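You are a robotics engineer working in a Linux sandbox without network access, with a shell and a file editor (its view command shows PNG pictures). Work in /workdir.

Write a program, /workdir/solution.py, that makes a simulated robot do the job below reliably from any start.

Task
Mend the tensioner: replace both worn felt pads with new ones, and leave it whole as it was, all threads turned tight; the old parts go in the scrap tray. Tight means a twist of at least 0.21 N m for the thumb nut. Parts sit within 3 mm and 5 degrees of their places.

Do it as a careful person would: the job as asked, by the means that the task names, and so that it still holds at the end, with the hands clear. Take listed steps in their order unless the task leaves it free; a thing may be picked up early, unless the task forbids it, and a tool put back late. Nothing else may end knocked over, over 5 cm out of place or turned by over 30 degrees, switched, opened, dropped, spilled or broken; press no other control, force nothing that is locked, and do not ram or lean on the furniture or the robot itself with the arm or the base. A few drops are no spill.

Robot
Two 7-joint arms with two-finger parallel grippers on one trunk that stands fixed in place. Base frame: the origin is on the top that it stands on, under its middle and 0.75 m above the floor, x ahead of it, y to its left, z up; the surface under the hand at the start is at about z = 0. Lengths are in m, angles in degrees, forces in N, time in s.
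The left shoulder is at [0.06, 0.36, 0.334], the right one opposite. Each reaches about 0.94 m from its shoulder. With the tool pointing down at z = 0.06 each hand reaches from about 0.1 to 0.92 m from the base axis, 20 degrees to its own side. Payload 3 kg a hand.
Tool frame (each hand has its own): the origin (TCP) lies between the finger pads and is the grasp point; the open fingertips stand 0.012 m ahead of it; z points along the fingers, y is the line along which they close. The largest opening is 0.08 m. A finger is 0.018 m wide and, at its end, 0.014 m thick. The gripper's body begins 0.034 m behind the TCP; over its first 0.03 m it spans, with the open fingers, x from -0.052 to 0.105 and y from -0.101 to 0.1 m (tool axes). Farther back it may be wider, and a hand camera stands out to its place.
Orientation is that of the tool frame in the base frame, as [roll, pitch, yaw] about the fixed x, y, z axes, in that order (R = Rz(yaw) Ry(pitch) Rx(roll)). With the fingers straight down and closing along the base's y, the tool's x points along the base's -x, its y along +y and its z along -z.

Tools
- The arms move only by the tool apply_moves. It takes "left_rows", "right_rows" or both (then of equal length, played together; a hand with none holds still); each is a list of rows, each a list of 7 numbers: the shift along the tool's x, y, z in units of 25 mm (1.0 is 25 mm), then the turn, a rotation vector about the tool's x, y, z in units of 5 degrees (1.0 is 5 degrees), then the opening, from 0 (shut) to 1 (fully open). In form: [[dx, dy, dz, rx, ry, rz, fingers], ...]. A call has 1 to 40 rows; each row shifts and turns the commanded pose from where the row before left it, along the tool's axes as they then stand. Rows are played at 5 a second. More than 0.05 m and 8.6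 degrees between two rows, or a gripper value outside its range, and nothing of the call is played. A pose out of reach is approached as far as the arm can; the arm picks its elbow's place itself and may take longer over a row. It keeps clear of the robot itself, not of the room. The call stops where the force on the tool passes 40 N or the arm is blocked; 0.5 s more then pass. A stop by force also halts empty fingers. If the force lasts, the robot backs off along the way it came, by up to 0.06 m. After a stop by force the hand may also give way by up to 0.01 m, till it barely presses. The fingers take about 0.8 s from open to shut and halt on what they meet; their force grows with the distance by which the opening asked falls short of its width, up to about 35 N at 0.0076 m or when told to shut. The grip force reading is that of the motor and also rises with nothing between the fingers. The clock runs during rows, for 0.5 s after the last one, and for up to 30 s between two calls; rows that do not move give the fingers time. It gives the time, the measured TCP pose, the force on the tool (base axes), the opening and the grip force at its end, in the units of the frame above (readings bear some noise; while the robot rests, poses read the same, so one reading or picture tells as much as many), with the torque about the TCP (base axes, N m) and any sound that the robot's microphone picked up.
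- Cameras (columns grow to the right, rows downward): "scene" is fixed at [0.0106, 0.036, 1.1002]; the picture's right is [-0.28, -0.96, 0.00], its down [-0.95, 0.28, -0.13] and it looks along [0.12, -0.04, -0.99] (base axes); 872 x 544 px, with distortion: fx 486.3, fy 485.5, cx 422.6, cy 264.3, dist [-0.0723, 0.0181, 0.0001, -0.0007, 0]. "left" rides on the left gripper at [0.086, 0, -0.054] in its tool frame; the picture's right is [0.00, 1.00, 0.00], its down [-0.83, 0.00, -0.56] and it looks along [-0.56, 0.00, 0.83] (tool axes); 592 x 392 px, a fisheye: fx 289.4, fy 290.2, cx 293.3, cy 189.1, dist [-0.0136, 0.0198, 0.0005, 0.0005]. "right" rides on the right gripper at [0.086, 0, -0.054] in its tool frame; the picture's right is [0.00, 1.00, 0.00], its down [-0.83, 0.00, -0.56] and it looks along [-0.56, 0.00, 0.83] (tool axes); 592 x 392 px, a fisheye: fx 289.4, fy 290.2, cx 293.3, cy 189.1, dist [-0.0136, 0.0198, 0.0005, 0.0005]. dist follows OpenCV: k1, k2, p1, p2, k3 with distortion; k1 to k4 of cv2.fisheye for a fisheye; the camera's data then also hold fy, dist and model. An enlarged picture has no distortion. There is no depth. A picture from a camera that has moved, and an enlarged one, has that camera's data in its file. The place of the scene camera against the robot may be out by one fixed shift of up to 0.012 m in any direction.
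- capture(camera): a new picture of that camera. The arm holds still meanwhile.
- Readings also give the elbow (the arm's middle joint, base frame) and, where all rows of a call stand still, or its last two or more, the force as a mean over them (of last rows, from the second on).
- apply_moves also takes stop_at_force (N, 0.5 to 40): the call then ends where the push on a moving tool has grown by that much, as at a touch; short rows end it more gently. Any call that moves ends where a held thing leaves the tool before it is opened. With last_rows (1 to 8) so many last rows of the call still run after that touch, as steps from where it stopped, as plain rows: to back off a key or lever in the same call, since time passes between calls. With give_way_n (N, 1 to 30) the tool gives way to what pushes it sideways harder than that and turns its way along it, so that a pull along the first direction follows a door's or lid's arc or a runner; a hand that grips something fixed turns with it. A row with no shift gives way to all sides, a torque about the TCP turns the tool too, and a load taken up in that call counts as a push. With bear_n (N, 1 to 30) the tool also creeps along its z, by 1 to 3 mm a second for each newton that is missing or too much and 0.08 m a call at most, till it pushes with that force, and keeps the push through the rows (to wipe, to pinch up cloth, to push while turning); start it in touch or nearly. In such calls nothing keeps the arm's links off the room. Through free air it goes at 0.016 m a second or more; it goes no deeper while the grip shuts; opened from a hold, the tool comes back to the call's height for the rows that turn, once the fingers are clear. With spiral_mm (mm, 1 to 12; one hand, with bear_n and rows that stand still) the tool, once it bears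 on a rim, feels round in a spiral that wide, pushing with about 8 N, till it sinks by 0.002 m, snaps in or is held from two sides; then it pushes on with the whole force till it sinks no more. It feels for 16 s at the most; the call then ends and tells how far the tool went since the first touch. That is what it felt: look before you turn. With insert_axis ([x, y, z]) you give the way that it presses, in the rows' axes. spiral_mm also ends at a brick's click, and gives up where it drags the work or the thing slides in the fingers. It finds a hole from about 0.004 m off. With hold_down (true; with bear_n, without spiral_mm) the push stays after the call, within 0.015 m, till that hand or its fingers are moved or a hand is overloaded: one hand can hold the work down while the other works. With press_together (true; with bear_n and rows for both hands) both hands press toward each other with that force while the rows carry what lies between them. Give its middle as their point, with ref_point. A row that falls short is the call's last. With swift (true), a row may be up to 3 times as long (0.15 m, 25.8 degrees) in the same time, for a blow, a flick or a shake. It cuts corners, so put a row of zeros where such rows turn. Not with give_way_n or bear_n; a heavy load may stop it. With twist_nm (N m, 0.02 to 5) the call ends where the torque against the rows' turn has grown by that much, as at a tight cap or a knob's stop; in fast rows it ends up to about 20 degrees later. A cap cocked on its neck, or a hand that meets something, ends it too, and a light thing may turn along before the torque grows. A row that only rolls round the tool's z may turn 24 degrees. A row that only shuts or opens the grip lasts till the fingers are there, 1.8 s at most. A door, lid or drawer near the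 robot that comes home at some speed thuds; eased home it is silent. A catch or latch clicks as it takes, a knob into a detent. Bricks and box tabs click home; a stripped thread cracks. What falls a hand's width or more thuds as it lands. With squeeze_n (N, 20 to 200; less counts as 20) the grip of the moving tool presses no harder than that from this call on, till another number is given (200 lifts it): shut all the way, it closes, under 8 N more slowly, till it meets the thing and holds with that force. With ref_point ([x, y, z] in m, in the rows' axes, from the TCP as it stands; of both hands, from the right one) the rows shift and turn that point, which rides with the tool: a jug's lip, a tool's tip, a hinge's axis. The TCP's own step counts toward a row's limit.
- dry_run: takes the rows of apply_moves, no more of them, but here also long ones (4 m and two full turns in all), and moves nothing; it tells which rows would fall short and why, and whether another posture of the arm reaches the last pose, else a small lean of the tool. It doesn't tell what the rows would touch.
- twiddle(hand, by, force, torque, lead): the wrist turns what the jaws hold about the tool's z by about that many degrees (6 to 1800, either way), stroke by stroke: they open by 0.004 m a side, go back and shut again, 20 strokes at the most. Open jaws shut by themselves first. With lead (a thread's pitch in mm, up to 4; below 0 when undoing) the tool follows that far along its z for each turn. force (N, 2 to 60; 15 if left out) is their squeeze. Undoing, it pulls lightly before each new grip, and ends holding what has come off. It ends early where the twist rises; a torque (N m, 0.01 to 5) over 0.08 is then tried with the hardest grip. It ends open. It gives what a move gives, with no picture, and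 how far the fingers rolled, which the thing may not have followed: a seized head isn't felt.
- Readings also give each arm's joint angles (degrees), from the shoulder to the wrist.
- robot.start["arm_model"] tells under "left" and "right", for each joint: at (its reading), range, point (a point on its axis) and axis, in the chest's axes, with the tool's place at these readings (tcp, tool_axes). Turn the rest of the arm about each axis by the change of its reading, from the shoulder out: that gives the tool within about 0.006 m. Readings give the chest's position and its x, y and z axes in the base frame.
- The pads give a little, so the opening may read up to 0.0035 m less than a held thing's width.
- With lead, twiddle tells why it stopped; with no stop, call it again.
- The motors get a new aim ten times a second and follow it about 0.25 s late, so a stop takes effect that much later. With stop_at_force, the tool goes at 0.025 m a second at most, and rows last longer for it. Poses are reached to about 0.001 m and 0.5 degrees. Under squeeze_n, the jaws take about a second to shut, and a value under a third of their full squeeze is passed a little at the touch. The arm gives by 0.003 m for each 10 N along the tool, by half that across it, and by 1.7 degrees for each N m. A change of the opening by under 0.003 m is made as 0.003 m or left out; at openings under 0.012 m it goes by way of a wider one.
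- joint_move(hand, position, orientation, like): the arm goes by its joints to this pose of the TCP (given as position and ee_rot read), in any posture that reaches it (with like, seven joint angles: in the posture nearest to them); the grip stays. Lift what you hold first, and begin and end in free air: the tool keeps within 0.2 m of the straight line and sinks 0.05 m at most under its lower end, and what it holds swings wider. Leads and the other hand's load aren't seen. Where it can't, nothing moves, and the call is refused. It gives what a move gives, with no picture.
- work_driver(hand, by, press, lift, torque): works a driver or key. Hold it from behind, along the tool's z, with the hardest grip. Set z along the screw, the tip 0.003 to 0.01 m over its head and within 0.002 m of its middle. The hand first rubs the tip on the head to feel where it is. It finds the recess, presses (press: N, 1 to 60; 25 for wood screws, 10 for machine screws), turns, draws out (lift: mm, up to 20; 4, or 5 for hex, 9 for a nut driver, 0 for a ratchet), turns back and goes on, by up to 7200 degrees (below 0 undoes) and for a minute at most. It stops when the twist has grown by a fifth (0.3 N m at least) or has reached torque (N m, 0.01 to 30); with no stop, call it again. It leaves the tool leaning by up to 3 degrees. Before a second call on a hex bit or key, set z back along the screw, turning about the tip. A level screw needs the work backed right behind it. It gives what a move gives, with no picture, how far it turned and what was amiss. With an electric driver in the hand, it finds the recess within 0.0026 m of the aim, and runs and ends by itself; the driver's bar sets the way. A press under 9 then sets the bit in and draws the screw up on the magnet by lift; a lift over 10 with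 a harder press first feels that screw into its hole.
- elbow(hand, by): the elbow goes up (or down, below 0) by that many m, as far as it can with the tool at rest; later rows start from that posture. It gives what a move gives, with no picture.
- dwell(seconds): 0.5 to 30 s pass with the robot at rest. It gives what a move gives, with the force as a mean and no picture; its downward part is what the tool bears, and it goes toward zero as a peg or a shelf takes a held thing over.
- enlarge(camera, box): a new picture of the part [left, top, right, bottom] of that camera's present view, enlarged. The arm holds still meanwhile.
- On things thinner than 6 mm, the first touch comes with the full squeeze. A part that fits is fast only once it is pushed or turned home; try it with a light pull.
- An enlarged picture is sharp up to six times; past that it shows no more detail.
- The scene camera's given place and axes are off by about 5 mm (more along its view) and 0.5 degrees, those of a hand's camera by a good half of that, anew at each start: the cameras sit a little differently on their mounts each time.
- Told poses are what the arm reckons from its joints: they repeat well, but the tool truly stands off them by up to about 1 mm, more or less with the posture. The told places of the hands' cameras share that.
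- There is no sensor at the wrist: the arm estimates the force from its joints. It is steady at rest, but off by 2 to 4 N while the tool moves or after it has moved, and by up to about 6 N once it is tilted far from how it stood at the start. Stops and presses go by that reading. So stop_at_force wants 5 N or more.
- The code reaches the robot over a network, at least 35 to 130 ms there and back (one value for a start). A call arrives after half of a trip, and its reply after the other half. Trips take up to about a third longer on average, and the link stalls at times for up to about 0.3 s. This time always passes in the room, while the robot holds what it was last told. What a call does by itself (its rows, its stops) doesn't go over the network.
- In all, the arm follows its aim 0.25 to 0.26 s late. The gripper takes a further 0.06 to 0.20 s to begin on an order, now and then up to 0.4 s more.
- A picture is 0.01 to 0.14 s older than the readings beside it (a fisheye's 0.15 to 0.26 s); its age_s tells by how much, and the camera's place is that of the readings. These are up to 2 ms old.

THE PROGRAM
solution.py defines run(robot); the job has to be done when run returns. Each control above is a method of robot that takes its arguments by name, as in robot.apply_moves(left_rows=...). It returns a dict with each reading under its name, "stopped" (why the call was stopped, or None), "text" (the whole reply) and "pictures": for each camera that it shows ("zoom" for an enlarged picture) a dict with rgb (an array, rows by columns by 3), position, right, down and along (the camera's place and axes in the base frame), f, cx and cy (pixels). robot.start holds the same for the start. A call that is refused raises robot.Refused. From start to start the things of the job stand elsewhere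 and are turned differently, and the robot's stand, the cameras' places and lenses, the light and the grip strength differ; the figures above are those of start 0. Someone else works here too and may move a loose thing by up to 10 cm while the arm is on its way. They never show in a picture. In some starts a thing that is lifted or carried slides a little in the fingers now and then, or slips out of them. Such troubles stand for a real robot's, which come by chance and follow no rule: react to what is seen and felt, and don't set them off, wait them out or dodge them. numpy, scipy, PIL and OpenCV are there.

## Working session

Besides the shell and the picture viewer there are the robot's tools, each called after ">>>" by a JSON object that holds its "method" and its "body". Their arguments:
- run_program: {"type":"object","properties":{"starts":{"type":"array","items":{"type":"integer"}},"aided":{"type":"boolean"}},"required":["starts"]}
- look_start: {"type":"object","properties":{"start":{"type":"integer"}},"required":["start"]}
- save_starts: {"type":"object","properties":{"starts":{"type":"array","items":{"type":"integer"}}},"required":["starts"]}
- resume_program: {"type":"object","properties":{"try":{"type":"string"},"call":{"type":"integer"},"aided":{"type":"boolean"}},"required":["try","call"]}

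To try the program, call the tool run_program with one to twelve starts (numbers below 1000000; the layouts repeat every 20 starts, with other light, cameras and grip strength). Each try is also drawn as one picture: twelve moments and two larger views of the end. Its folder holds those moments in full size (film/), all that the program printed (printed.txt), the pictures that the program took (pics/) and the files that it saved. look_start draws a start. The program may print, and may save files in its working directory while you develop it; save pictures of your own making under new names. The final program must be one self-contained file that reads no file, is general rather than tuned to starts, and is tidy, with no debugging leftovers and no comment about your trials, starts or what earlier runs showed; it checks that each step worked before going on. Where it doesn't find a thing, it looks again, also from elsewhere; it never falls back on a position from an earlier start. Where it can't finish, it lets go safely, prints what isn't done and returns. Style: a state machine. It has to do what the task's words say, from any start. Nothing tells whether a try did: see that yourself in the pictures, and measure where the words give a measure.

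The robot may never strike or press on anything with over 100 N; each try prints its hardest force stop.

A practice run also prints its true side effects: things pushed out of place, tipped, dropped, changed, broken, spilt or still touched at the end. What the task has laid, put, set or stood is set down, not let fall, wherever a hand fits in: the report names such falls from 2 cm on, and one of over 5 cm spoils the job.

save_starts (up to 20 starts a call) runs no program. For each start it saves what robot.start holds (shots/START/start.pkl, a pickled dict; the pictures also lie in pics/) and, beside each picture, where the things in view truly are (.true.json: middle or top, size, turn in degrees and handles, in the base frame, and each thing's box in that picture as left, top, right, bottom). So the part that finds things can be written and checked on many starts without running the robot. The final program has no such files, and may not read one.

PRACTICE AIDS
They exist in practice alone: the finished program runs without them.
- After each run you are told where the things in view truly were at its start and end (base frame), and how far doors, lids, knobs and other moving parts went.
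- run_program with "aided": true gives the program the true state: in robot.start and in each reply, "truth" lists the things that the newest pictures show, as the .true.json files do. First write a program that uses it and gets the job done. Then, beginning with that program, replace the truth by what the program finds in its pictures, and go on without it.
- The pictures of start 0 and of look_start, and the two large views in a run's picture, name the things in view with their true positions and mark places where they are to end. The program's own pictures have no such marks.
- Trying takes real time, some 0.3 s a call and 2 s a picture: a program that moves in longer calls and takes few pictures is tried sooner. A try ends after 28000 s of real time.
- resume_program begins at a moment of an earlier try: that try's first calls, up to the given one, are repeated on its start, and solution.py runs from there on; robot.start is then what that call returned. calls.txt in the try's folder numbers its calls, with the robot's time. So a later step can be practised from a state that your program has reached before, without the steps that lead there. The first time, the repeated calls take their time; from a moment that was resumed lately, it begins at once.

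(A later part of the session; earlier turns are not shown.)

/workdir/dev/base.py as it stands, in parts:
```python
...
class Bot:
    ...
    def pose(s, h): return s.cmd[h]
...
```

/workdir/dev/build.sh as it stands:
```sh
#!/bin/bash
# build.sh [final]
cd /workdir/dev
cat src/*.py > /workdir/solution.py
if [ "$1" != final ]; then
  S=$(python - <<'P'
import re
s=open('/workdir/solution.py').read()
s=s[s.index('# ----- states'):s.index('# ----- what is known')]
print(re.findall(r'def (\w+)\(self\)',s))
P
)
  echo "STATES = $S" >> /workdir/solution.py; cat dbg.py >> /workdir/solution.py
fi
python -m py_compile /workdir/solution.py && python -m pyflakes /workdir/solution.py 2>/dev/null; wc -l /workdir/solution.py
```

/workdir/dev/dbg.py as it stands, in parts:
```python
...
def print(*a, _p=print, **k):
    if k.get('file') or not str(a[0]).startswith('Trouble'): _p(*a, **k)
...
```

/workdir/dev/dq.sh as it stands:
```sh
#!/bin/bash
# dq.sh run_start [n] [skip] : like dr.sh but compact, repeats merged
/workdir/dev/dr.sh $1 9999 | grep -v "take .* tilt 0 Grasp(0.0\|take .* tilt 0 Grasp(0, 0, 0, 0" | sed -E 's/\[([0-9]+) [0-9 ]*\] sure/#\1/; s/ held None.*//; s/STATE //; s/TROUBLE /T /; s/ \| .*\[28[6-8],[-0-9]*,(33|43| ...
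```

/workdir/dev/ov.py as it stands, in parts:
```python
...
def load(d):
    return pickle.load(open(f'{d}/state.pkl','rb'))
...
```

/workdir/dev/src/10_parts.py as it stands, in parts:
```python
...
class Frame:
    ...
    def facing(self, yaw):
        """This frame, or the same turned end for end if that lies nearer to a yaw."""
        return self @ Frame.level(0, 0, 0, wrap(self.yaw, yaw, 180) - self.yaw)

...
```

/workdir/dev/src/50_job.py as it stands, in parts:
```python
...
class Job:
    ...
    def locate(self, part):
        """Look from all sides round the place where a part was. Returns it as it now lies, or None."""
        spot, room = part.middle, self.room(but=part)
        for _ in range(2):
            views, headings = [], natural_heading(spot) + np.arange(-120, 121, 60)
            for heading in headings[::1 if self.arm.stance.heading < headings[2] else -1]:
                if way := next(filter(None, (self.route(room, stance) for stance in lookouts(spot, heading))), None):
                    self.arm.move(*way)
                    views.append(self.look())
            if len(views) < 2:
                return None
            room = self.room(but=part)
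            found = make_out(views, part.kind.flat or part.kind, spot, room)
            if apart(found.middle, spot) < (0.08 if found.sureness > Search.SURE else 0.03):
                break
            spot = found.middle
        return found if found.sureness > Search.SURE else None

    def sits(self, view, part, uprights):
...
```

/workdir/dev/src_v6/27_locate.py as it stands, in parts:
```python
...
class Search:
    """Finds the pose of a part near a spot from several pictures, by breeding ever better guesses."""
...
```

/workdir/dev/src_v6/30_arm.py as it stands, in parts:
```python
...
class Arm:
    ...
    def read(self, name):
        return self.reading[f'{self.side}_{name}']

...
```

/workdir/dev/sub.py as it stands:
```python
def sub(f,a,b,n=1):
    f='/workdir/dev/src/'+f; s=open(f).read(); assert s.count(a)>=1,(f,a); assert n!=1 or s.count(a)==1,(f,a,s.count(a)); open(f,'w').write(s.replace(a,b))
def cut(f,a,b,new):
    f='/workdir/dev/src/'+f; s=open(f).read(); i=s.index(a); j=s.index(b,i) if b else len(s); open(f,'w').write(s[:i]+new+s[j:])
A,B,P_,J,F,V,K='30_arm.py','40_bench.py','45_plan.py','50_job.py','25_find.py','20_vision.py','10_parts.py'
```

```bash
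cd /workdir; cp solution.py dev/final_v1.py; cat dev/src/45_plan.py
```

```text
# ---------------------------------------------------------------------------------------------
# Choosing grasps, places and ways
# ---------------------------------------------------------------------------------------------

TRAVEL = 0.12       # TCP height for carrying parts about
HIGH = 0.31         # TCP height from which the hand clears all on the bench
NEAR = 0.035        # the last of a descent goes by feel
LEAST_PITCH = -25


def plain_hold(kind):
    """The frame of a part in the tool frame when it is held squarely by its middle."""
    return Frame(kind.grip_height * UP, turn('x', 180))


def pinch(kind):
    """Felt is only pinched, since it binds on the studs when squeezed hard."""
    return kind.width - 0.0018


@dataclass(frozen=True)
class Grasp:
    """A way to take hold of a part: off its middle, askew to it, with the hand leant."""
    along: float = 0.0
    skew: float = 0.0
    pitch: float = 0.0
    flip: float = 0.0
    depth: float = 0.0      # lower than on a part that lies flat
    play: float = 0.016     # between the open fingers and the part

    def offset(self, part, heading):
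        """From the part's middle to the point between the fingers."""
        slope = np.radians(part.slope(part.bearing + self.flip))
        return self.along * (np.cos(slope) * direction(heading) + np.sin(slope) * UP)

    def stance(self, part):
        kind, bearing = part.kind, part.bearing + self.flip
        skew, pitch = np.radians([abs(self.skew), abs(self.pitch)])
        dip = FINGERTIP * (np.cos(pitch) - 1) + 0.009 * np.sin(pitch)
        rise = kind.grip_height - kind.middle[2] + dip - self.depth
        point = part.middle + self.offset(part, bearing) + rise * UP
        opening = kind.width / np.cos(skew) + 0.018 * np.tan(skew) + self.play
        return Stance(point, wrap(bearing + self.skew, natural_heading(point)), self.pitch, 0.0, opening)

    def hold(self, part):
        """The part's frame in the tool frame once the fingers have shut and squared it."""
        stance, bearing = self.stance(part), part.bearing + self.flip
        shift = self.offset(part, bearing) - self.offset(part, stance.heading) * np.cos(np.radians(self.skew / 1.5))
        return stance.frame.inverse() @ Part.lying(part.kind, part.middle + shift, stance.heading,
                                                   part.slope(bearing)).pose

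    def bites(self, kind):
        """Whether the fingers can close on both long sides of a part."""
        skew = np.radians(abs(self.skew))
        spread = (kind.width / 2 + 0.009 * np.sin(skew)) * np.tan(skew) + 0.009 * np.cos(skew)
        return kind is NUT or abs(self.along) + spread < kind.length / 2 + 0.001

    def awkwardness(self, part):
        set_down, at_last = righted(part.kind, part.slope(part.bearing + self.flip) - self.pitch)
        depth = abs(self.depth - (0 if part.is_level else 0.005))
        cocked = abs(np.sin(np.radians(self.flip)) * wrap(part.tilt, 0, 180))
        off_middle = 8 * abs(self.along) / part.kind.length
        return (off_middle + abs(self.skew) / 12 + abs(self.pitch) / 8 + self.flip / 400 + cocked / 4
                + depth / 0.002 + (0.016 - self.play) / 0.004 + abs(at_last) / 2 + abs(wrap(set_down - at_last)) / 7)


def righted(kind, lean):
    """The slope at which to set down a part that slopes by lean in an upright hand, and that at which it will rest.

    The hand cannot lean far enough to right a nut that is upside down, but it can stand it on its rim.
    """
    aims = ((0, 62, 30), (90, 16, 50), (-90, 16, 50), (180, 25, 30)) if kind is NUT else ((0, 90, 30),)
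    for aim, slack, most_pitch in aims:
        slope = wrap(lean + np.clip(wrap(aim - lean), LEAST_PITCH, most_pitch))
        if abs(wrap(slope - aim)) <= slack:
            return slope, aim
    return lean, 180


def grasps(part):
    """All ways to take a part that lies loose, the plainest first."""
    if part.kind is NUT:
        alongs, skews, flips = (0, 0.005, -0.005), [0], range(0, 360, 15)
        if 25 < part.tilt < 155:
            skews, flips = (0, 12, -12), (0, 180)
    else:
        alongs, skews = (0, 0.012, -0.012, 0.024, -0.024, 0.035, -0.035), (0, 15, -15, 30, -30, 45, -45)
        flips = (0, 180)
    depths, plays = ([0], [0.016]) if part.lies_on_mat else ((0.005, 0.002, 0, -0.002, -0.004), (0.016, 0.008))
    options = product(alongs, skews, (0, 10, -10, 19, -19, LEAST_PITCH, 30, 40), flips, depths, plays)
    biting = [grasp for grasp in starmap(Grasp, options) if grasp.bites(part.kind)]
    return sorted(biting, key=lambda grasp: grasp.awkwardness(part))


def shoves(part, room):
    """For each free shift of a part, the strokes of the shut fingers that bring it about; the most helpful first."""
    body = part.pose.apply(skin(part.kind)) + 0.003 * UP
    openness = np.minimum(0.04, room.openness(0.005)) + np.minimum(0.15, room.openness(0.1))
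    fixed, options, top = room.without_loose(), [], box_of(part).pose.p[2]
    margin = -0.003 if fixed.has(body, -0.003) else -0.01       # it may reach under the spool's flange
    for far, face, slant in product((0.07, 0.035), (0, 90, 180, 270), (0, 25, -25)):
        way = direction(part.bearing + face + slant)
        if all(fixed.has(body + near * way, margin) for near in np.arange(far, 0.015, -0.015)):
            gain = (openness[room.bench.cells(body + far * way)] - openness[room.bench.cells(body)]).mean()
            if part.kind is NUT or face % 180 or not slant:     # a bar that is pushed by its end runs straight
                options.append((gain, pushes(part, far * way, face, (0.016, min(0.028, top + 0.008)))))
            if part.kind.soft and part.is_level and far > 0.05:
                options.append((gain / 10, drags(part, far * way)))     # the fingers mostly slide over it
    return [strokes for _, strokes in sorted(options, key=lambda option: -option[0])]


def pushes(part, shift, face, heights):
    """Strokes, as (start, end), that push a part from behind, along its bearing turned by face.

    It is pushed with the fingers shut, or else with one of the open fingers.
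    """
    box, ahead = box_of(part), direction(part.bearing + face)
    behind = part.middle - ahead * ((box.width if face % 180 else box.length) / 2 + 0.02)
    asides = (0, 0.008, -0.008) if part.kind is NUT else (0, 0.03, -0.03) if face % 180 else (0,)
    swings = (0, 90, 180, 270, 45, 135, 225, 315)
    for finger, pitch, z, aside, swing in product((0, 1, -1), (0, -20, 20, -10), heights, asides, swings):
        heading = wrap(part.bearing + face + swing, natural_heading(behind))
        point = behind + aside * np.cross(UP, ahead) + finger * 0.047 * direction(heading + 90)
        start = Stance(point, heading, pitch, 0.0, abs(finger) * WIDE_OPEN).at_height(z)
        tips = start.frame.apply(finger_points(start.opening))
        if not box.covers(tips[tips[:, 2] < box.pose.p[2]]).any():
            yield start, start.shifted(shift + 0.008 * ahead)


def drags(part, shift):
    """Strokes that slide felt by its top."""
    for pitch, along, swing in product((0, -20, 20), (0, 0.025, -0.025), range(-135, 136, 15)):
        point = part.pose.apply([along, 0, FINGERTIP + 0.002])
        start = Stance(point, natural_heading(point) + swing, pitch, 0.0, 0.0)
        yield start, start.shifted(shift)


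def parking_places(kind, yaws, grasp, site, room, others):
    """Poses on the bare mat from which a part is easily taken again with a grasp.

    The best lie near the tensioner, but in the open and away from the other loose parts.
    """
    spots = lattice(np.arange(0.12, 0.6, 0.015), np.arange(-0.45, 0.4, 0.015), [kind.height])
    spots = spots[[0.34 < apart(spot, SHOULDER) < 0.68 for spot in spots]]
    cost = np.linalg.norm(spots - site.p, axis=1)
    for height, wish, weight in ((0.1, 0.17, 2.5), (0.005, 0.08, 1.5)):
        cost -= weight * np.minimum(wish, room.openness(height)[room.bench.cells(spots)])
    for part in others:
        wish = 0.16 if part.kind is NEW_PAD else 0.08
        cost += 2 * np.maximum(0, wish - np.linalg.norm(spots - part.pose.p, axis=1))
    for elbow_room, spot, yaw in product((0.03, 0.01), spots[np.argsort(cost)], yaws):
        pose = Frame.level(*spot, yaw)
        again = grasp.stance(Part(kind, pose))
        nearby = (again.shifted(0.4 * elbow_room * direction(way)) for way in (0, 90, 180, 270))
        if (may_reach(again) and may_reach(hover_over(again))
                and room.has(pose.apply(footprint(kind, elbow_room)) + 0.001 * UP) and all(map(room.takes, nearby))):
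            yield pose


def tray_places(tray, floors):
    """Poses in the tray for a pad, each with the height of what it will rest on; the plainest first.

    The tray may stand too near the shoulder for an upright hand, so the pad may also be tipped.
    """
    def awkwardness(option):
        floor, _, across, along, roll, pitch, _ = option
        return floor, abs(roll) + 1.6 * abs(pitch) - 400 * abs(across) + 200 * abs(along)

    options = product(floors, (0, 90), (0.023, -0.023, 0.012, -0.012, 0), (0, 0.012, -0.012),
                      (0, 8, -8, 14, -14, 20, -20), (0, 10, -10, 20, -20, 30), (0, 180))
    for floor, yaw, across, along, roll, pitch, flip in sorted(options, key=awkwardness):
        pose = tray.facing(-90) @ Frame.level(0, 0, 0, yaw) @ Frame.level(along, across, 0, flip)
        yield pose @ Frame(np.zeros(3), turn('xy', [roll, -pitch])), floor


def low_ways(here, goal, hub):
    """Ways to a stance: straight, round a corner, or by way of the tensioner, which is the hub.

    The hand rather does not turn over the tensioner, where whatever slips out would hit an edge.
    """
    inner, outer = sorted((here.p, goal.p), key=lambda point: apart(point, hub))
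    corners = [np.array([a[0], b[1], max(TRAVEL, min(a[2], b[2]))]) for a, b in ((inner, outer), (outer, inner))]
    if apart(inner, hub) < 0.06 < apart(outer, hub):
        yield [replace(here, p=outer), replace(goal, p=outer), goal]
    yield [goal]
    for via in (*corners, hub):
        yield [replace(here, p=via), replace(goal, p=via), goal]
        yield [Stance(via, goal.heading, opening=goal.opening), goal]
        yield [Stance(via, here.heading, opening=goal.opening), goal]


def high_ways(here, goal, hub):
    """Ways up and over everything on the bench."""
    up, over = here.at_height(max(HIGH, here.p[2])), goal.at_height(max(HIGH, goal.p[2]))
    yield [up, over, goal]
    yield [up, Stance(hub, -90, opening=goal.opening).at_height(HIGH), over, goal]


def lookouts(spot, heading):
    """Stances with a heading from which the hand's camera sees a spot, the best first."""
    for aside, z in ((0, 0.15), (0, 0.22), (0.06, 0.15), (0.06, 0.22), (0.11, 0.22), (0.11, HIGH)):
        for way in range(0, 360, 60 if aside else 360):
            shift = (0.03 + 0.3 * aside) * direction(heading) + aside * direction(way)
            yield Stance(np.array([*spot[:2], z]) + shift, heading)


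def hover_over(goal):
    """Where the hand waits above a stance: straight up at first, then back along its lean."""
    near, axis = goal.raised(NEAR), goal.frame.R[:, 2]
    return near.shifted(axis * max(0.0, TRAVEL - near.p[2]) / axis[2])
```

```bash
cd /workdir; f=$(ls shots/*/pics/*scene*.true.json | head -1); python - "$f" <<'E'
import json,sys
for t in json.load(open(sys.argv[1])) if isinstance(json.load(open(sys.argv[1])),list) else [json.load(open(sys.argv[1]))]: print(str(t)[:900])
E
ls runs/057_start1010; ls runs/057_start1010/pics | wc -l; python - <<'E'
import glob,cv2,numpy as np,os
fs=sorted(glob.glob('/workdir/runs/057_start1010/pics/*_right.png'),key=lambda f:int(os.path.basename(f).split('_')[0]))
print(len(fs))
ims=[cv2.putText(cv2.resize(cv2.imread(f),(296,196),interpolation=cv2.INTER_AREA),os.path.basename(f)[:3],(4,14),0,.5,(255,0,255),1) for f in fs[12:42]]
while len(ims)%5: ims.append(ims[0]*0)
cv2.imwrite('/tmp/a.png',np.vstack([np.hstack(ims[i:i+5]) for i in range(0,len(ims),5)]))
E
```

```text
{'time_s': 0.0, 'things': [{'name': 'felt pad', 'centre': [0.059, 0.227, 0.005], 'size': [0.088, 0.028, 0.01], 'yaw': -160.0, 'tilt': 0, 'foot_top_z': [0.0, 0.01], 'box': [316, 305, 349, 345]}, {'name': 'felt pad', 'centre': [0.285, 0.264, 0.005], 'size': [0.088, 0.028, 0.01], 'yaw': -146.0, 'tilt': 0, 'foot_top_z': [0.0, 0.01], 'box': [273, 216, 310, 250]}, {'name': 'pressure plate', 'centre': [0.287, 0.08, 0.052], 'size': [0.094, 0.036, 0.008], 'yaw': -90.0, 'tilt': 0, 'foot_top_z': [0.048, 0.056]}, {'name': 'wire guard', 'centre': [0.287, 0.08, 0.06], 'size': [0.102, 0.044, 0.008], 'yaw': -90.0, 'tilt': 0, 'foot_top_z': [0.056, 0.064], 'box': [340, 188, 392, 220]}, {'name': 'thumb nut', 'centre': [0.287, 0.112, 0.072], 'size': [0.03, 0.03, 0.016], 'yaw':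 -90.0, 'tilt': 0, 'foot_top_z': [0.064, 0.08], 'box': [344, 199, 358, 214]}, {'name': 'thumb nut', 'centre': [0.287, 0.048, 0.072], 
calls.txt
film
film.png
pics
printed.txt
solution.py
110
53
```

View /tmp/a.png

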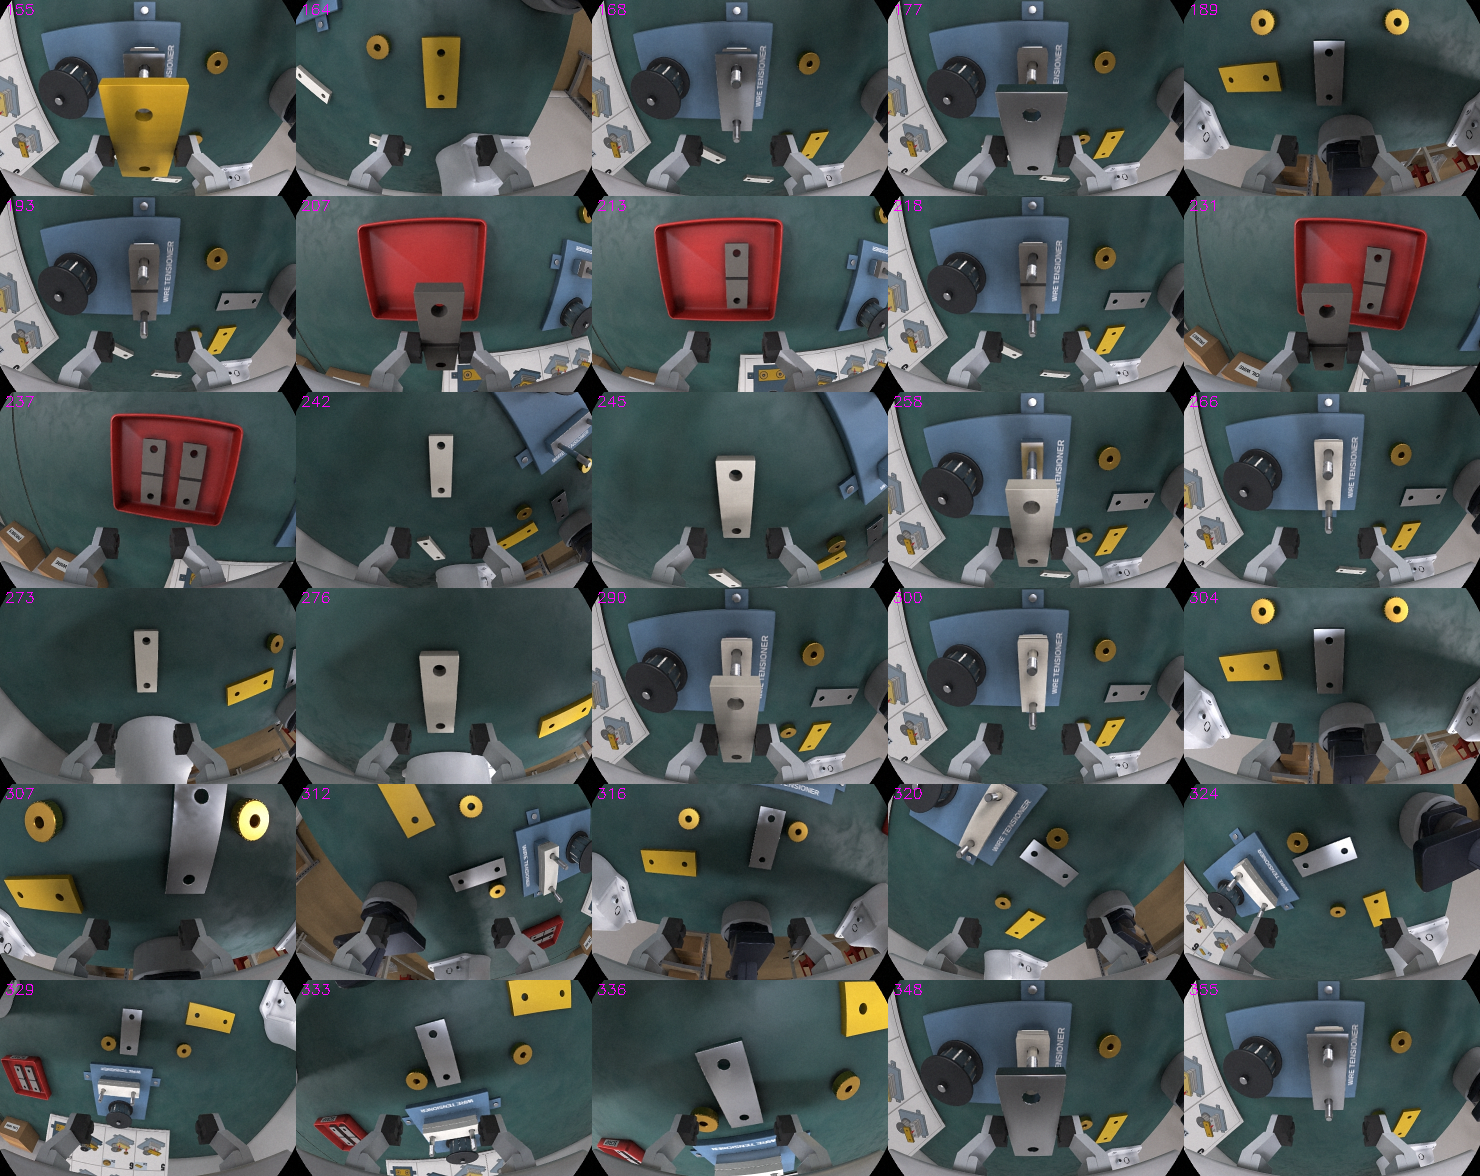

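```bash
cd /workdir/dev/src; python - <<'E'
exec(open('../sub.py').read())
sub(J,"""        return found if found.sureness > Search.SURE else None
""","""        return replace(found, pose=found.pose.facing(part.pose.yaw)) if found.sureness > Search.SURE else None
""")
E
cd ..; ./build.sh; cat dr.sh st.sh
```

```text
2153 /workdir/solution.py
#!/bin/bash
# dr.sh run_start [n] : drops, searches, takes, troubles
python - "$@" <<'P'
import sys,re
n=int(sys.argv[2]) if len(sys.argv)>2 else 40; skip=int(sys.argv[3]) if len(sys.argv)>3 else 0; last=''; out=[]
for l in open(f'/workdir/runs/{sys.argv[1]}/log.txt'):
    l=l.strip()
    if l.startswith('truth'): last=l
    if l.startswith('SEARCH'):
        k={'thumb':'thum','wire':'wire','pressure':'pres','new':'felt','worn':'worn'}[l.split()[1]]
        out.append('  '+re.sub(r'\.0|,','',l[7:])+' | '+' '.join(t[4:] for t in last.split() if t.startswith(k)))
    elif l.startswith('take'): out.append('  '+re.sub(r'\w+=','',l))
    elif l.startswith('TROUBLE') and 'test drop' not in l or l.startswith('DROP') or l.startswith('STATE shove'): out.append(re.sub(r'stopped in row \d+ \(right hand\): |; the comm.*','',l)[:100])
print('\n'.join(out[skip:skip+n]))
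P
#!/bin/bash
# st.sh run_start from to : log between two calls
awk -v a=$2 -v b=$3 '{ if ($1 ~ /^[0-9]+$/) n=$1; else if ($1=="truth"||$1=="dry") n=$2; if (n>=a && n<=b) print }' /workdir/runs/$1/log.txt | sed "s/'right_rows'/r/; s/'stop_at_force'/sf/; s/the force on the tool changed by as much as was asked.*/TOUCH/; s/, /,/g" | grep -v "${4:-^zzz}" | cut -c1-${5:-200}
```

>>> {"method": "run_program", "body": {"starts": [1006,1013,1017,1018,1005], "aided": true}}

```text
start 1006: the program ran to its end; ended at 857 s after 542 calls; force stops 0; side effects: none; picture: runs/058_start1006/film.png
truly, at the start (base frame, m): felt pad middle [0.383, 0.369, 0.005], turned -66.0 degrees; felt pad middle [0.163, 0.22, 0.005], turned 10.0 degrees; pressure plate middle [0.287, 0.18, 0.052], turned -90.0 degrees; wire guard middle [0.287, 0.18, 0.06], turned -90.0 degrees; thumb nut middle [0.287, 0.212, 0.072], turned -90.0 degrees; thumb nut middle [0.287, 0.148, 0.072], turned -90.0 degrees; worn felt pad middle [0.287, 0.18, 0.033], turned -90.0 degrees; worn felt pad middle [0.287, 0.18, 0.043], turned -90.0 degrees; scrap tray top [0.307, -0.11, 0.004], turned -90.0 degrees; leaflet middle [0.56, 0.287, 0.133], turned -91.0 degrees; scrap tray middle [0.307, -0.11, 0.014], turned -90.0 degrees
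truly, at the end (base frame, m): felt pad middle [0.287, 0.181, 0.033], turned 90.0 degrees; felt pad middle [0.287, 0.18, 0.043], turned 90.0 degrees; pressure plate middle [0.287, 0.18, 0.052], turned -90.0 degrees; wire guard middle [0.286, 0.18, 0.06], turned -90.0 degrees; thumb nut middle [0.287, 0.148, 0.072], turned -111.0 degrees; thumb nut middle [0.287, 0.212, 0.072], turned -107.0 degrees; worn felt pad middle [0.305, -0.135, 0.009], turned 180.0 degrees; worn felt pad middle [0.307, -0.085, 0.009], turned 0.0 degrees; scrap tray top [0.307, -0.11, 0.004], turned -90.0 degrees; scrap tray middle [0.307, -0.11, 0.014], turned -90.0 degrees; stock carton middle [0.647, -0.34, 0.05], turned -87.0 degrees
A thumb nut is tight, at 0.44 N m.
A thumb nut is tight, at 0.39 N m.
The tensioner is mended.

start 1013: the program ran to its end; ended at 4736 s after 23485 calls; force stops 0; side effects: none; picture: runs/058_start1013/film.png
truly, at the start (base frame, m): felt pad middle [0.232, 0.227, 0.005], turned -18.0 degrees; felt pad middle [0.175, -0.013, 0.005], turned 21.0 degrees; pressure plate middle [0.287, 0.08, 0.052], turned -90.0 degrees; wire guard middle [0.287, 0.08, 0.06], turned -90.0 degrees; thumb nut middle [0.287, 0.112, 0.072], turned -90.0 degrees; thumb nut middle [0.287, 0.048, 0.072], turned -90.0 degrees; worn felt pad middle [0.287, 0.08, 0.033], turned -90.0 degrees; worn felt pad middle [0.287, 0.08, 0.043], turned -90.0 degrees; scrap tray top [0.307, -0.21, 0.004], turned -90.0 degrees; leaflet middle [0.56, 0.108, 0.133], turned -71.0 degrees; scrap tray middle [0.307, -0.21, 0.014], turned -90.0 degrees
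truly, at the end (base frame, m): felt pad middle [0.286, 0.08, 0.033], turned -90.0 degrees; felt pad middle [0.287, 0.081, 0.043], turned 90.0 degrees; pressure plate middle [0.286, 0.08, 0.052], turned -90.0 degrees; wire guard middle [0.286, 0.08, 0.06], turned -90.0 degrees; thumb nut middle [0.187, -0.042, 0.008], turned -135.0 degrees; thumb nut middle [0.287, 0.048, 0.072], turned -111.0 degrees; worn felt pad middle [0.305, -0.233, 0.009], turned 0.0 degrees; worn felt pad middle [0.319, -0.189, 0.009], turned 0.0 degrees; scrap tray top [0.307, -0.21, 0.004], turned -90.0 degrees; scrap tray middle [0.307, -0.21, 0.014], turned -90.0 degrees; leaflet middle [0.56, 0.108, 0.133], turned -71.0 degrees
A thumb nut is tight, at 0.41 N m.
Not finished. On the studs: new pad, new pad, pressure plate, wire guard; thumb nuts: tight and off; worn pads in the tray: 2 of 2.

start 1017: the program ran to its end; ended at 1000 s after 697 calls; force stops 0; side effects: none; picture: runs/058_start1017/film.png
truly, at the start (base frame, m): felt pad middle [0.17, 0.25, 0.005], turned 20.0 degrees; felt pad middle [0.3, 0.326, 0.005], turned -28.0 degrees; pressure plate middle [0.287, 0.08, 0.052], turned -90.0 degrees; wire guard middle [0.287, 0.08, 0.06], turned -90.0 degrees; thumb nut middle [0.287, 0.112, 0.072], turned -90.0 degrees; thumb nut middle [0.287, 0.048, 0.072], turned -90.0 degrees; worn felt pad middle [0.287, 0.08, 0.033], turned -90.0 degrees; worn felt pad middle [0.287, 0.08, 0.043], turned -90.0 degrees; scrap tray top [0.307, -0.21, 0.004], turned -90.0 degrees; leaflet middle [0.556, 0.03, 0.133], turned -81.0 degrees; scrap tray middle [0.307, -0.21, 0.014], turned -90.0 degrees
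truly, at the end (base frame, m): felt pad middle [0.287, 0.08, 0.043], turned -90.0 degrees; felt pad middle [0.287, 0.08, 0.033], turned -90.0 degrees; pressure plate middle [0.287, 0.08, 0.052], turned -90.0 degrees; wire guard middle [0.287, 0.08, 0.06], turned -90.0 degrees; thumb nut middle [0.287, 0.048, 0.072], turned 158.0 degrees; thumb nut middle [0.287, 0.112, 0.072], turned -119.0 degrees; worn felt pad middle [0.319, -0.236, 0.009], turned -180.0 degrees; worn felt pad middle [0.32, -0.186, 0.009], turned 0.0 degrees; scrap tray top [0.307, -0.21, 0.004], turned -90.0 degrees; scrap tray middle [0.307, -0.21, 0.014], turned -90.0 degrees; leaflet middle [0.556, 0.03, 0.133], turned -81.0 degrees
A thumb nut is tight, at 0.41 N m.
A thumb nut is tight, at 0.36 N m.
The tensioner is mended.

start 1018: the program ran to its end; ended at 826 s after 523 calls; force stops 0; side effects: none; picture: runs/058_start1018/film.png
truly, at the start (base frame, m): felt pad middle [0.143, -0.04, 0.005], turned -96.0 degrees; felt pad middle [0.233, 0.226, 0.005], turned -165.0 degrees; pressure plate middle [0.287, 0.03, 0.052], turned -90.0 degrees; wire guard middle [0.287, 0.03, 0.06], turned -90.0 degrees; thumb nut middle [0.287, 0.062, 0.072], turned -90.0 degrees; thumb nut middle [0.287, -0.002, 0.072], turned -90.0 degrees; worn felt pad middle [0.287, 0.03, 0.033], turned -90.0 degrees; worn felt pad middle [0.287, 0.03, 0.043], turned -90.0 degrees; scrap tray top [0.307, -0.26, 0.004], turned -90.0 degrees; leaflet middle [0.605, -0.018, 0.133], turned -96.0 degrees; scrap tray middle [0.307, -0.26, 0.014], turned -90.0 degrees; stock carton middle [0.647, -0.49, 0.05], turned -87.0 degrees
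truly, at the end (base frame, m): felt pad middle [0.287, 0.03, 0.033], turned -90.0 degrees; wire guard middle [0.288, 0.03, 0.06], turned -90.0 degrees; thumb nut middle [0.287, -0.002, 0.072], turned -112.0 degrees; thumb nut middle [0.287, 0.062, 0.072], turned -114.0 degrees; worn felt pad middle [0.316, -0.281, 0.009], turned 1.0 degrees; worn felt pad middle [0.318, -0.239, 0.009], turned -180.0 degrees; scrap tray top [0.307, -0.26, 0.004], turned -90.0 degrees; scrap tray middle [0.307, -0.26, 0.014], turned -90.0 degrees; leaflet middle [0.605, -0.018, 0.133], turned -96.0 degrees
A thumb nut is tight, at 0.50 N m.
A thumb nut is tight, at 0.41 N m.
The tensioner is mended.

start 1005: the program ran to its end; ended at 866 s after 539 calls; force stops 0; side effects: none; picture: runs/058_start1005/film.png
truly, at the start (base frame, m): felt pad middle [0.12, 0.102, 0.005], turned 104.0 degrees; felt pad middle [0.292, 0.202, 0.005], turned 26.0 degrees; pressure plate middle [0.287, 0.03, 0.052], turned -90.0 degrees; wire guard middle [0.287, 0.03, 0.06], turned -90.0 degrees; thumb nut middle [0.287, 0.062, 0.072], turned -90.0 degrees; thumb nut middle [0.287, -0.002, 0.072], turned -90.0 degrees; worn felt pad middle [0.287, 0.03, 0.033], turned -90.0 degrees; worn felt pad middle [0.287, 0.03, 0.043], turned -90.0 degrees; scrap tray top [0.307, -0.26, 0.004], turned -90.0 degrees; leaflet middle [0.537, -0.1, 0.133], turned -103.0 degrees; stock carton middle [0.647, -0.49, 0.05], turned -87.0 degrees; scrap tray middle [0.307, -0.26, 0.014], turned -90.0 degrees
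truly, at the end (base frame, m): felt pad middle [0.288, 0.03, 0.033], turned 90.0 degrees; felt pad middle [0.287, 0.03, 0.043], turned 90.0 degrees; pressure plate middle [0.288, 0.031, 0.052], turned -90.0 degrees; wire guard middle [0.288, 0.03, 0.06], turned -90.0 degrees; thumb nut middle [0.287, -0.002, 0.072], turned -107.0 degrees; thumb nut middle [0.287, 0.062, 0.072], turned -114.0 degrees; worn felt pad middle [0.32, -0.238, 0.019], turned -180.0 degrees; worn felt pad middle [0.32, -0.238, 0.009], turned -180.0 degrees; scrap tray top [0.307, -0.26, 0.004], turned -90.0 degrees; leaflet middle [0.537, -0.1, 0.133], turned -103.0 degrees; scrap tray middle [0.307, -0.26, 0.014], turned -90.0 degrees
A thumb nut is tight, at 0.37 N m.
A thumb nut is tight, at 0.41 N m.
The tensioner is mended.
```

```bash
cd /workdir; dev/dq.sh 058_start1013 45; grep STATE runs/058_start1013/log.txt | awk '{print $2,$4}' | tail -150 | head -40 | tr '\n' ';'
```

```text
T set_aside 106 the held thing left the tool
  thumb nut #115 0.38 [315 99 22] tilt 34 bearing -5 | [88,-33,15]/7.0/90 [330,-75,8]/166.0/0
   x2
T search 151 the thumb nut is not near where it was
  new pad #281 0.70 [179 -29 5] tilt 179 bearing -158 | [287,79,33]/-90.0/0 [178,-30,5]/22.0/0
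  thumb nut #475 0.24 [279 94 80] tilt 133 bearing -1 | [88,-33,15]/7.0/90 [287,48,72]/-111.0/0
   x2
T search 511 the thumb nut is not near where it was
  thumb nut #525 0.53 [88 -32 15] tilt 88 bearing 96 | [88,-33,15]/7.0/90 [287,48,72]/-111.0/0
shove call 541 t840
  thumb nut #551 0.51 [92 -24 15] tilt 95 bearing -62 | [94,-30,15]/29.0/90 [287,48,72]/-111.0/0
  take thumb nut tilt 95 Grasp(0, 12, -10, 0, 0.005, 0.016)
  thumb nut #586 0.56 [219 -42 8] tilt 178 bearing 98 | [219,-42,8]/-138.0/180 [287,48,72]/-111.0/0
  take thumb nut tilt 180 Grasp(0, 0, -25, 270, -0.002, 0.016)
T set_aside 1809 there is no room to put the thumb nut down
   x19
make_room 0;survey 3;measure 9;decide 21;undo_nut 21;set_aside 57;decide 67;undo_nut 67;set_aside 102;recover 106;decide 111;search 111;recover 151;decide 156;lift_off 156;decide 165;set_aside 165;decide 175;lift_off 175;decide 185;set_aside 185;decide 195;lift_off 195;decide 206;discard 206;decide 216;lift_off 216;decide 229;discard 229;decide 239;fetch 239;decide 254;fit_part 254;decide 272;fetch 272;decide 277;search 277;decide 297;fetch 297;decide 312;
```

```bash
cd /workdir; dev/st.sh 058_start1013 586 612 "truth\|see" 210 | head -40; grep "dry" runs/058_start1013/log.txt | grep -v STATE | sed -n '30,1200p' | awk '{ $2=""; print}' | sed -E 's/\[[^]]*\]//; ' | cut -c1-140 | sed -E 's/[0-9]+\.[0-9]+ m//; s/via [0-9]+ of [0-9]+//' | sort | uniq -c | sort -rn | head -12
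```

```text
   588 t943.2 {r: 8} [190.7,-67.8,150.0] [179.9,0.4,-130.4] F [-3.1,1.8,0.6] Mz -0.02 op 0.0799 0.0 J [18,-28,59,168,44,35,-14]  
   589 t944.0 {r: 1} [190.7,-67.8,150.0] [179.9,0.3,-130.6] F [-3.0,1.8,0.6] Mz -0.01 op 0.0799 0.2 J [18,-28,59,168,44,36,-13]  
   592 t946.5 {r: 8} [221.0,-73.4,150.2] [180.0,0.1,-70.6] F [-2.0,2.2,1.2] Mz 0.03 op 0.0799 0.1 J [23,-21,45,168,30,31,-69]  
   593 t947.3 {r: 1} [221.0,-73.5,150.2] [-179.9,0.1,-70.8] F [-2.1,2.1,1.2] Mz 0.03 op 0.0799 0.1 J [23,-21,45,168,30,31,-69]  
   596 t949.9 {r: 8} [240.3,-50.4,149.8] [-179.8,0.0,-10.3] F [-1.4,3.1,1.0] Mz 0.06 op 0.0799 0.0 J [29,-13,34,163,16,28,-121]  
   597 t950.7 {r: 1} [240.3,-50.4,149.7] [-179.8,0.0,-10.5] F [-1.4,3.2,0.9] Mz 0.07 op 0.0799 0.1 J [29,-13,34,163,16,28,-121]  
   600 t953.2 {r: 8} [229.9,-22.0,149.9] [179.9,-0.1,49.3] F [-0.8,1.5,1.4] Mz 0.01 op 0.0799 0.0 J [38,-9,28,160,8,28,-172]  
   601 t954.0 {r: 1} [230.0,-22.1,149.8] [179.9,-0.1,49.4] F [-0.8,1.5,1.4] Mz 0.02 op 0.0799 0.0 J [38,-9,28,160,8,28,-172]  
  SEARCH thumb nut [586,590,594,598,602] sure 0.56 [219.0,-42.0,8.0] tilt 178 bearing 98
STATE decide call 602 t954 held None ['new','new','pressure','wire'] ['tight','off'] [np.int64(12),-1] loose [('thumb nut',[219.0,-42.0]),('thumb nut',[296.0,174.0])] dry 71 cpu88
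STATE fetch call 602 t954 held None ['new','new','pressure','wire'] ['tight','off'] [np.int64(12),-1] loose [('thumb nut',[219.0,-42.0]),('thumb nut',[296.0,174.0])] dry 71 cpu88
   604 t972.2 {r: 35} [186.4,-42.7,120.0] [180.0,25.2,179.9] F [-2.3,2.1,-0.6] Mz 0.08 op 0.0461 0.1 J [125,20,-35,141,148,-26,-59]  
  take thumb nut tilt 180 Grasp(along=0,skew=0,pitch=-25,flip=270,depth=-0.002,play=0.016)
   605 t973.2 {r: 2} [219.1,-42.9,51.0] [-179.9,25.1,179.9] F [-1.3,2.5,2.1] Mz 0.07 op 0.0461 0.0 J [118,33,-31,138,147,-16,-57]  
   606 t977.0 {r: 12,sf: 8} [219.3,-42.3,19.8] [180.0,25.1,-180.0] F [-3.0,2.1,1.7] Mz 0.05 op 0.0461 0.1 J [115,36,-21,146,104,-13,-7]  
   607 t978.2 {r: 1} [219.2,-42.2,19.7] [180.0,25.1,-180.0] F [-2.9,2.2,1.4] Mz 0.03 op 0.0281 40.7 J [115,36,-21,146,104,-13,-7]  
   608 t979.9 {r: 5,sf: 15} [219.5,-42.1,39.6] [180.0,25.1,-180.0] F [-2.8,1.2,0.8] Mz -0.13 op 0.0281 41.3 J [106,31,-14,146,108,-19,-14]  
   609 t981.5 {r: 5} [186.6,-42.2,123.6] [180.0,25.1,-180.0] F [-1.5,1.1,-1.2] Mz -0.05 op 0.0281 40.7 J [96,16,-3,144,129,-32,-40]  
STATE set_aside call 609 t982 held thumb nut ['new','new','pressure','wire'] ['tight','off'] [np.int64(12),-1] loose [('thumb nut',[296.0,174.0])] dry 72 cpu88
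  hold False thumb nut (7.0 0.0 -14.1|180.0 25.0 180.0)
   dry 610 [125.0,138.0,19.0] [-15.0,50.0,0.0] via 4 of 12 (row 5: joint 5,6 at its end (1 is at the shoulder); short by 0.014 m and 11.0 degrees; another posture of th
   dry 611 [125.0,138.0,19.0] [-15.0,50.0,0.0] via 5 of 17 (row 2: joint 5,6 at its end (1 is at the shoulder); short by 0.009 m and 0.0 degrees; another posture of the
   dry 612 [125.0,138.0,19.0] [-15.0,50.0,0.0] via 4 of 14 (row 5: joint 6,7 at its end (1 is at the shoulder); short by 0.009 m and 8.0 degrees; another posture of the
    167 dry   [-90.0, 50.0, 0.0]  (row 2: joint 5, 6 at its end (1 is at the shoulder); short by  and 0.0 degrees; another posture
    166 dry   [-75.0, 50.0, -0.0]  (row 2: joint 5, 6 at its end (1 is at the shoulder); short by  and 0.0 degrees; another postur
    122 dry   [-270.0, 50.0, 0.0]  (row 2: joint 5, 6 at its end (1 is at the shoulder); short by  and 0.0 degrees; another postur
     98 dry   [-255.0, 50.0, 0.0]  (row 2: joint 5, 6 at its end (1 is at the shoulder); short by  and 0.0 degrees; another postur
     74 dry   [-60.0, 50.0, 0.0]  (row 2: joint 5, 6 at its end (1 is at the shoulder); short by  and 0.0 degrees; another posture
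     60 dry   [-270.0, 50.0, 0.0]  (row 2: joint 5, 6 at its end (1 is at the shoulder); short by  and 11.0 degrees; another postur
     55 dry   [-90.0, 50.0, 0.0]  (row 4: joint 5, 6 at its end (1 is at the shoulder); short by  and 24.0 degrees; another postur
     45 dry   [-255.0, 50.0, 0.0]  (row 2: joint 5, 6 at its end (1 is at the shoulder); short by  and 11.0 degrees; another postur
     42 dry   [-75.0, 50.0, -0.0]  (row 4: joint 5, 6 at its end (1 is at the shoulder); short by  and 7.0 degrees; another postur
     28 dry   [-105.0, 50.0, 0.0]  (row 2: joint 5, 6 at its end (1 is at the shoulder); short by  and 0.0 degrees; another postur
     26 dry   [-90.0, 50.0, 0.0]  (row 2: joint 5, 6 at its end (1 is at the shoulder); short by  and 11.0 degrees; another posture
     24 dry   [-90.0, 50.0, 0.0]  (row 3: joint 5, 6 at its end (1 is at the shoulder); short by  and 7.0 degrees; another posture
```

```bash
cd /workdir; python - <<'E'
import glob,re,numpy as np,os
allJ=[]
for d in sorted(glob.glob('runs/0[45][0-9]_start*')):
    if int(d[5:8])<44 or not os.path.exists(d+'/log.txt'): continue
    J=[];st='';odd=[];dry={};cur=None
    for l in open(d+'/log.txt'):
        if l.startswith('STATE'): w=l.split(); st=w[1]; cur=(st,w[3])
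        elif l.startswith('   dry'): dry[cur]=dry.get(cur,0)+1
        else:
            m=re.match(r'   (\d+) t.* J \[([^]]*)\]',l)
            if m:
                j=[int(x) for x in m[2].split(',')]; J.append(j)
                if j[5]<0 or abs(j[4])>125: odd.append((st,int(m[1]),j))
    allJ+=J
    big=[(k,v) for k,v in dry.items() if v>15]
    if odd or big: print(d[5:],len(odd),sorted({o[0] for o in odd}),min((o[2][5] for o in odd),default=''),'dry',[(k[0],v) for k,v in big][:6])
allJ=np.array(allJ); print(np.percentile(allJ,[0,.1,1,50,99,99.9,100],axis=0).round())
E
python - <<'E'
import pickle,glob
s=pickle.load(open(sorted(glob.glob('/workdir/shots/*/start.pkl'))[0],'rb'))
print([j['range'] for j in s['arm_model']['right']['joints']] if 'joints' in s['arm_model']['right'] else str(s['arm_model']['right'])[:900])
E
dev/st.sh 058_start1018 1 10 "truth\|see" 170
```

```text
044_start600 3 ['discard', 'shove'] -4 dry [('search', 21), ('fetch', 64), ('shove', 33), ('shove', 32)]
044_start604 2 ['discard'] -4 dry []
045_start614 4 ['discard', 'set_aside'] -4 dry []
045_start617 0 []  dry [('fetch', 16)]
046_start614 4 ['discard', 'set_aside'] -3 dry []
046_start620 0 []  dry [('fetch', 28), ('shove', 157), ('fetch', 26), ('shove', 196)]
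047_start704 13 ['fetch', 'set_aside'] -20 dry []
047_start709 4 ['set_aside'] -20 dry [('shove', 49)]
047_start711 5 ['discard', 'set_aside'] -20 dry []
048_start705 7 ['fetch', 'shove'] -5 dry []
048_start709 3 ['set_aside'] -17 dry []
048_start713 12 ['discard', 'fetch', 'set_aside'] -27 dry [('fetch', 19)]
048_start718 8 ['fetch', 'set_aside'] -31 dry [('set_aside', 32), ('set_aside', 32)]
049_start720 51 ['fetch', 'recover', 'set_aside'] -33 dry []
049_start722 4 ['shove'] -18 dry []
049_start728 10 ['fetch', 'recover', 'set_aside'] -11 dry []
049_start732 5 ['fetch', 'set_aside'] -1 dry [('fetch', 60)]
049_start737 2 ['discard'] -4 dry [('fetch', 26)]
049_start739 16 ['discard', 'fetch', 'set_aside'] -29 dry [('search', 265)]
053_start620 0 []  dry [('fetch', 32), ('shove', 94), ('fetch', 27), ('shove', 116), ('fetch', 21), ('shove', 212)]
054_start620 2 ['discard'] -4 dry []
054_start640 2 ['discard'] -4 dry [('fetch', 19)]
054_start660 2 ['discard'] -3 dry []
054_start680 2 ['discard'] -3 dry []
058_start1013 73 ['discard', 'fetch', 'give_up', 'recover', 'set_aside'] -33 dry [('set_aside', 1200), ('set_aside', 1200), ('set_aside', 1200), ('set_aside', 1200), ('set_aside', 1200), ('set_aside', 1200)]
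058_start1017 2 ['discard'] -3 dry [('fetch', 30)]
[[-136.  -89. -127.   24. -164.  -33. -209.]
 [-124.  -83.  -64.   37. -123.  -32. -199.]
 [-101.  -55.  -46.   84.  -91.    2. -179.]
 [  11.   13.   47.  138.   -7.   30.  -38.]
 [ 102.   66.  148.  170.   74.   76.  102.]
 [ 130.   82.  160.  173.  129.   91.  116.]
 [ 152.   99.  165.  174.  164.  111.  119.]]
{'at': [14.4, 9.55, 5.11, 103.13, -0.93, 67.33, 19.75], 'range': [[-164.0, 164.0], [-99.0, 99.0], [-164.0, 164.0], [6.0, 174.0], [-164.0, 164.0], [-33.0, 179.0], [-209.0, 119.0]], 'point': [[0.06, -0.36, 0.0], [0.06, -0.36, 0.0], [0.1108, -0.347, 0.3117], [0.1874, -0.3197, 0.298], [0.5512, -0.1902, 0.2264], [0.5512, -0.1902, 0.2264], [0.6341, -0.1604, 0.1194]], 'axis': [[0.0, 0.0, 1.0], [-0.2486, 0.9686, 0.0], [0.1607, 0.0412, 0.9861], [-0.3328, 0.9429, 0.0148], [0.8684, 0.3125, -0.3849], [-0.3387, 0.9409, -0.0002], [0.0006, 0.0, -1.0]], 'slides': [False, False, False, False, False, False, False], 'tcp': [0.6342, -0.1604, 0.0194], 'tool_axes': [[-1.0, -0.0008, -0.0006], [-0.0008, 1.0, 0.0], [0.0006, 0.0, -1.0]]}
   1 t3.7 {} [497.5,-245.4,341.3] [-180.0,0.0,180.0] F [-0.1,0.3,0.1] Mz -0.06 op 0.08 0.0 J [6,-17,8,135,3,61,13]  
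   2 t6.1 {} [497.5,-245.4,341.2] [-180.0,0.0,180.0] F [0.0,0.3,0.0] Mz -0.05 op 0.08 0.1 J [6,-17,8,135,3,61,13]  
   3 t9.1 {r: 12} [359.9,-199.9,420.1] [-179.8,-12.0,-134.9] F [-1.1,0.8,-0.9] Mz 0.18 op 0.08 0.0 J [20,-32,8,135,0,88,-19]  
STATE survey call 3 t9 held None ['worn','worn','pressure','wire'] ['to undo','to undo'] [13,13] loose [] dry 0 cpu1
   4 t10.9 {r: 6} [359.6,-199.9,360.0] [179.8,-12.1,-89.8] F [-1.1,-0.9,-0.1] Mz 0.14 op 0.08 0.1 J [29,-35,4,147,-8,75,-56]  
   5 t11.6 {r: 1} [359.7,-199.9,360.3] [179.8,-12.0,-90.1] F [-1.1,-0.9,0.0] Mz 0.14 op 0.08 0.3 J [29,-35,4,147,-8,75,-55]  
   7 t14.3 {r: 7} [267.1,56.3,309.8] [179.8,-12.1,-90.1] F [-0.7,-0.3,-0.3] Mz 0.11 op 0.08 0.1 J [39,-7,26,128,-2,70,-25]  
   8 t15.0 {r: 1} [267.2,56.2,309.7] [179.8,-12.0,-90.1] F [-0.7,-0.5,-0.5] Mz 0.12 op 0.08 0.1 J [39,-7,26,128,-2,70,-25]  
STATE measure call 9 t15 held None ['worn','worn','pressure','wire'] ['to undo','to undo'] [13,13] loose [] dry 0 cpu1
   10 t16.7 {r: 3} [287.7,27.2,219.9] [179.9,-0.2,-89.9] F [-0.3,-0.5,-0.3] Mz -0.04 op 0.08 0.1 J [37,-8,22,145,4,42,-34]  
```

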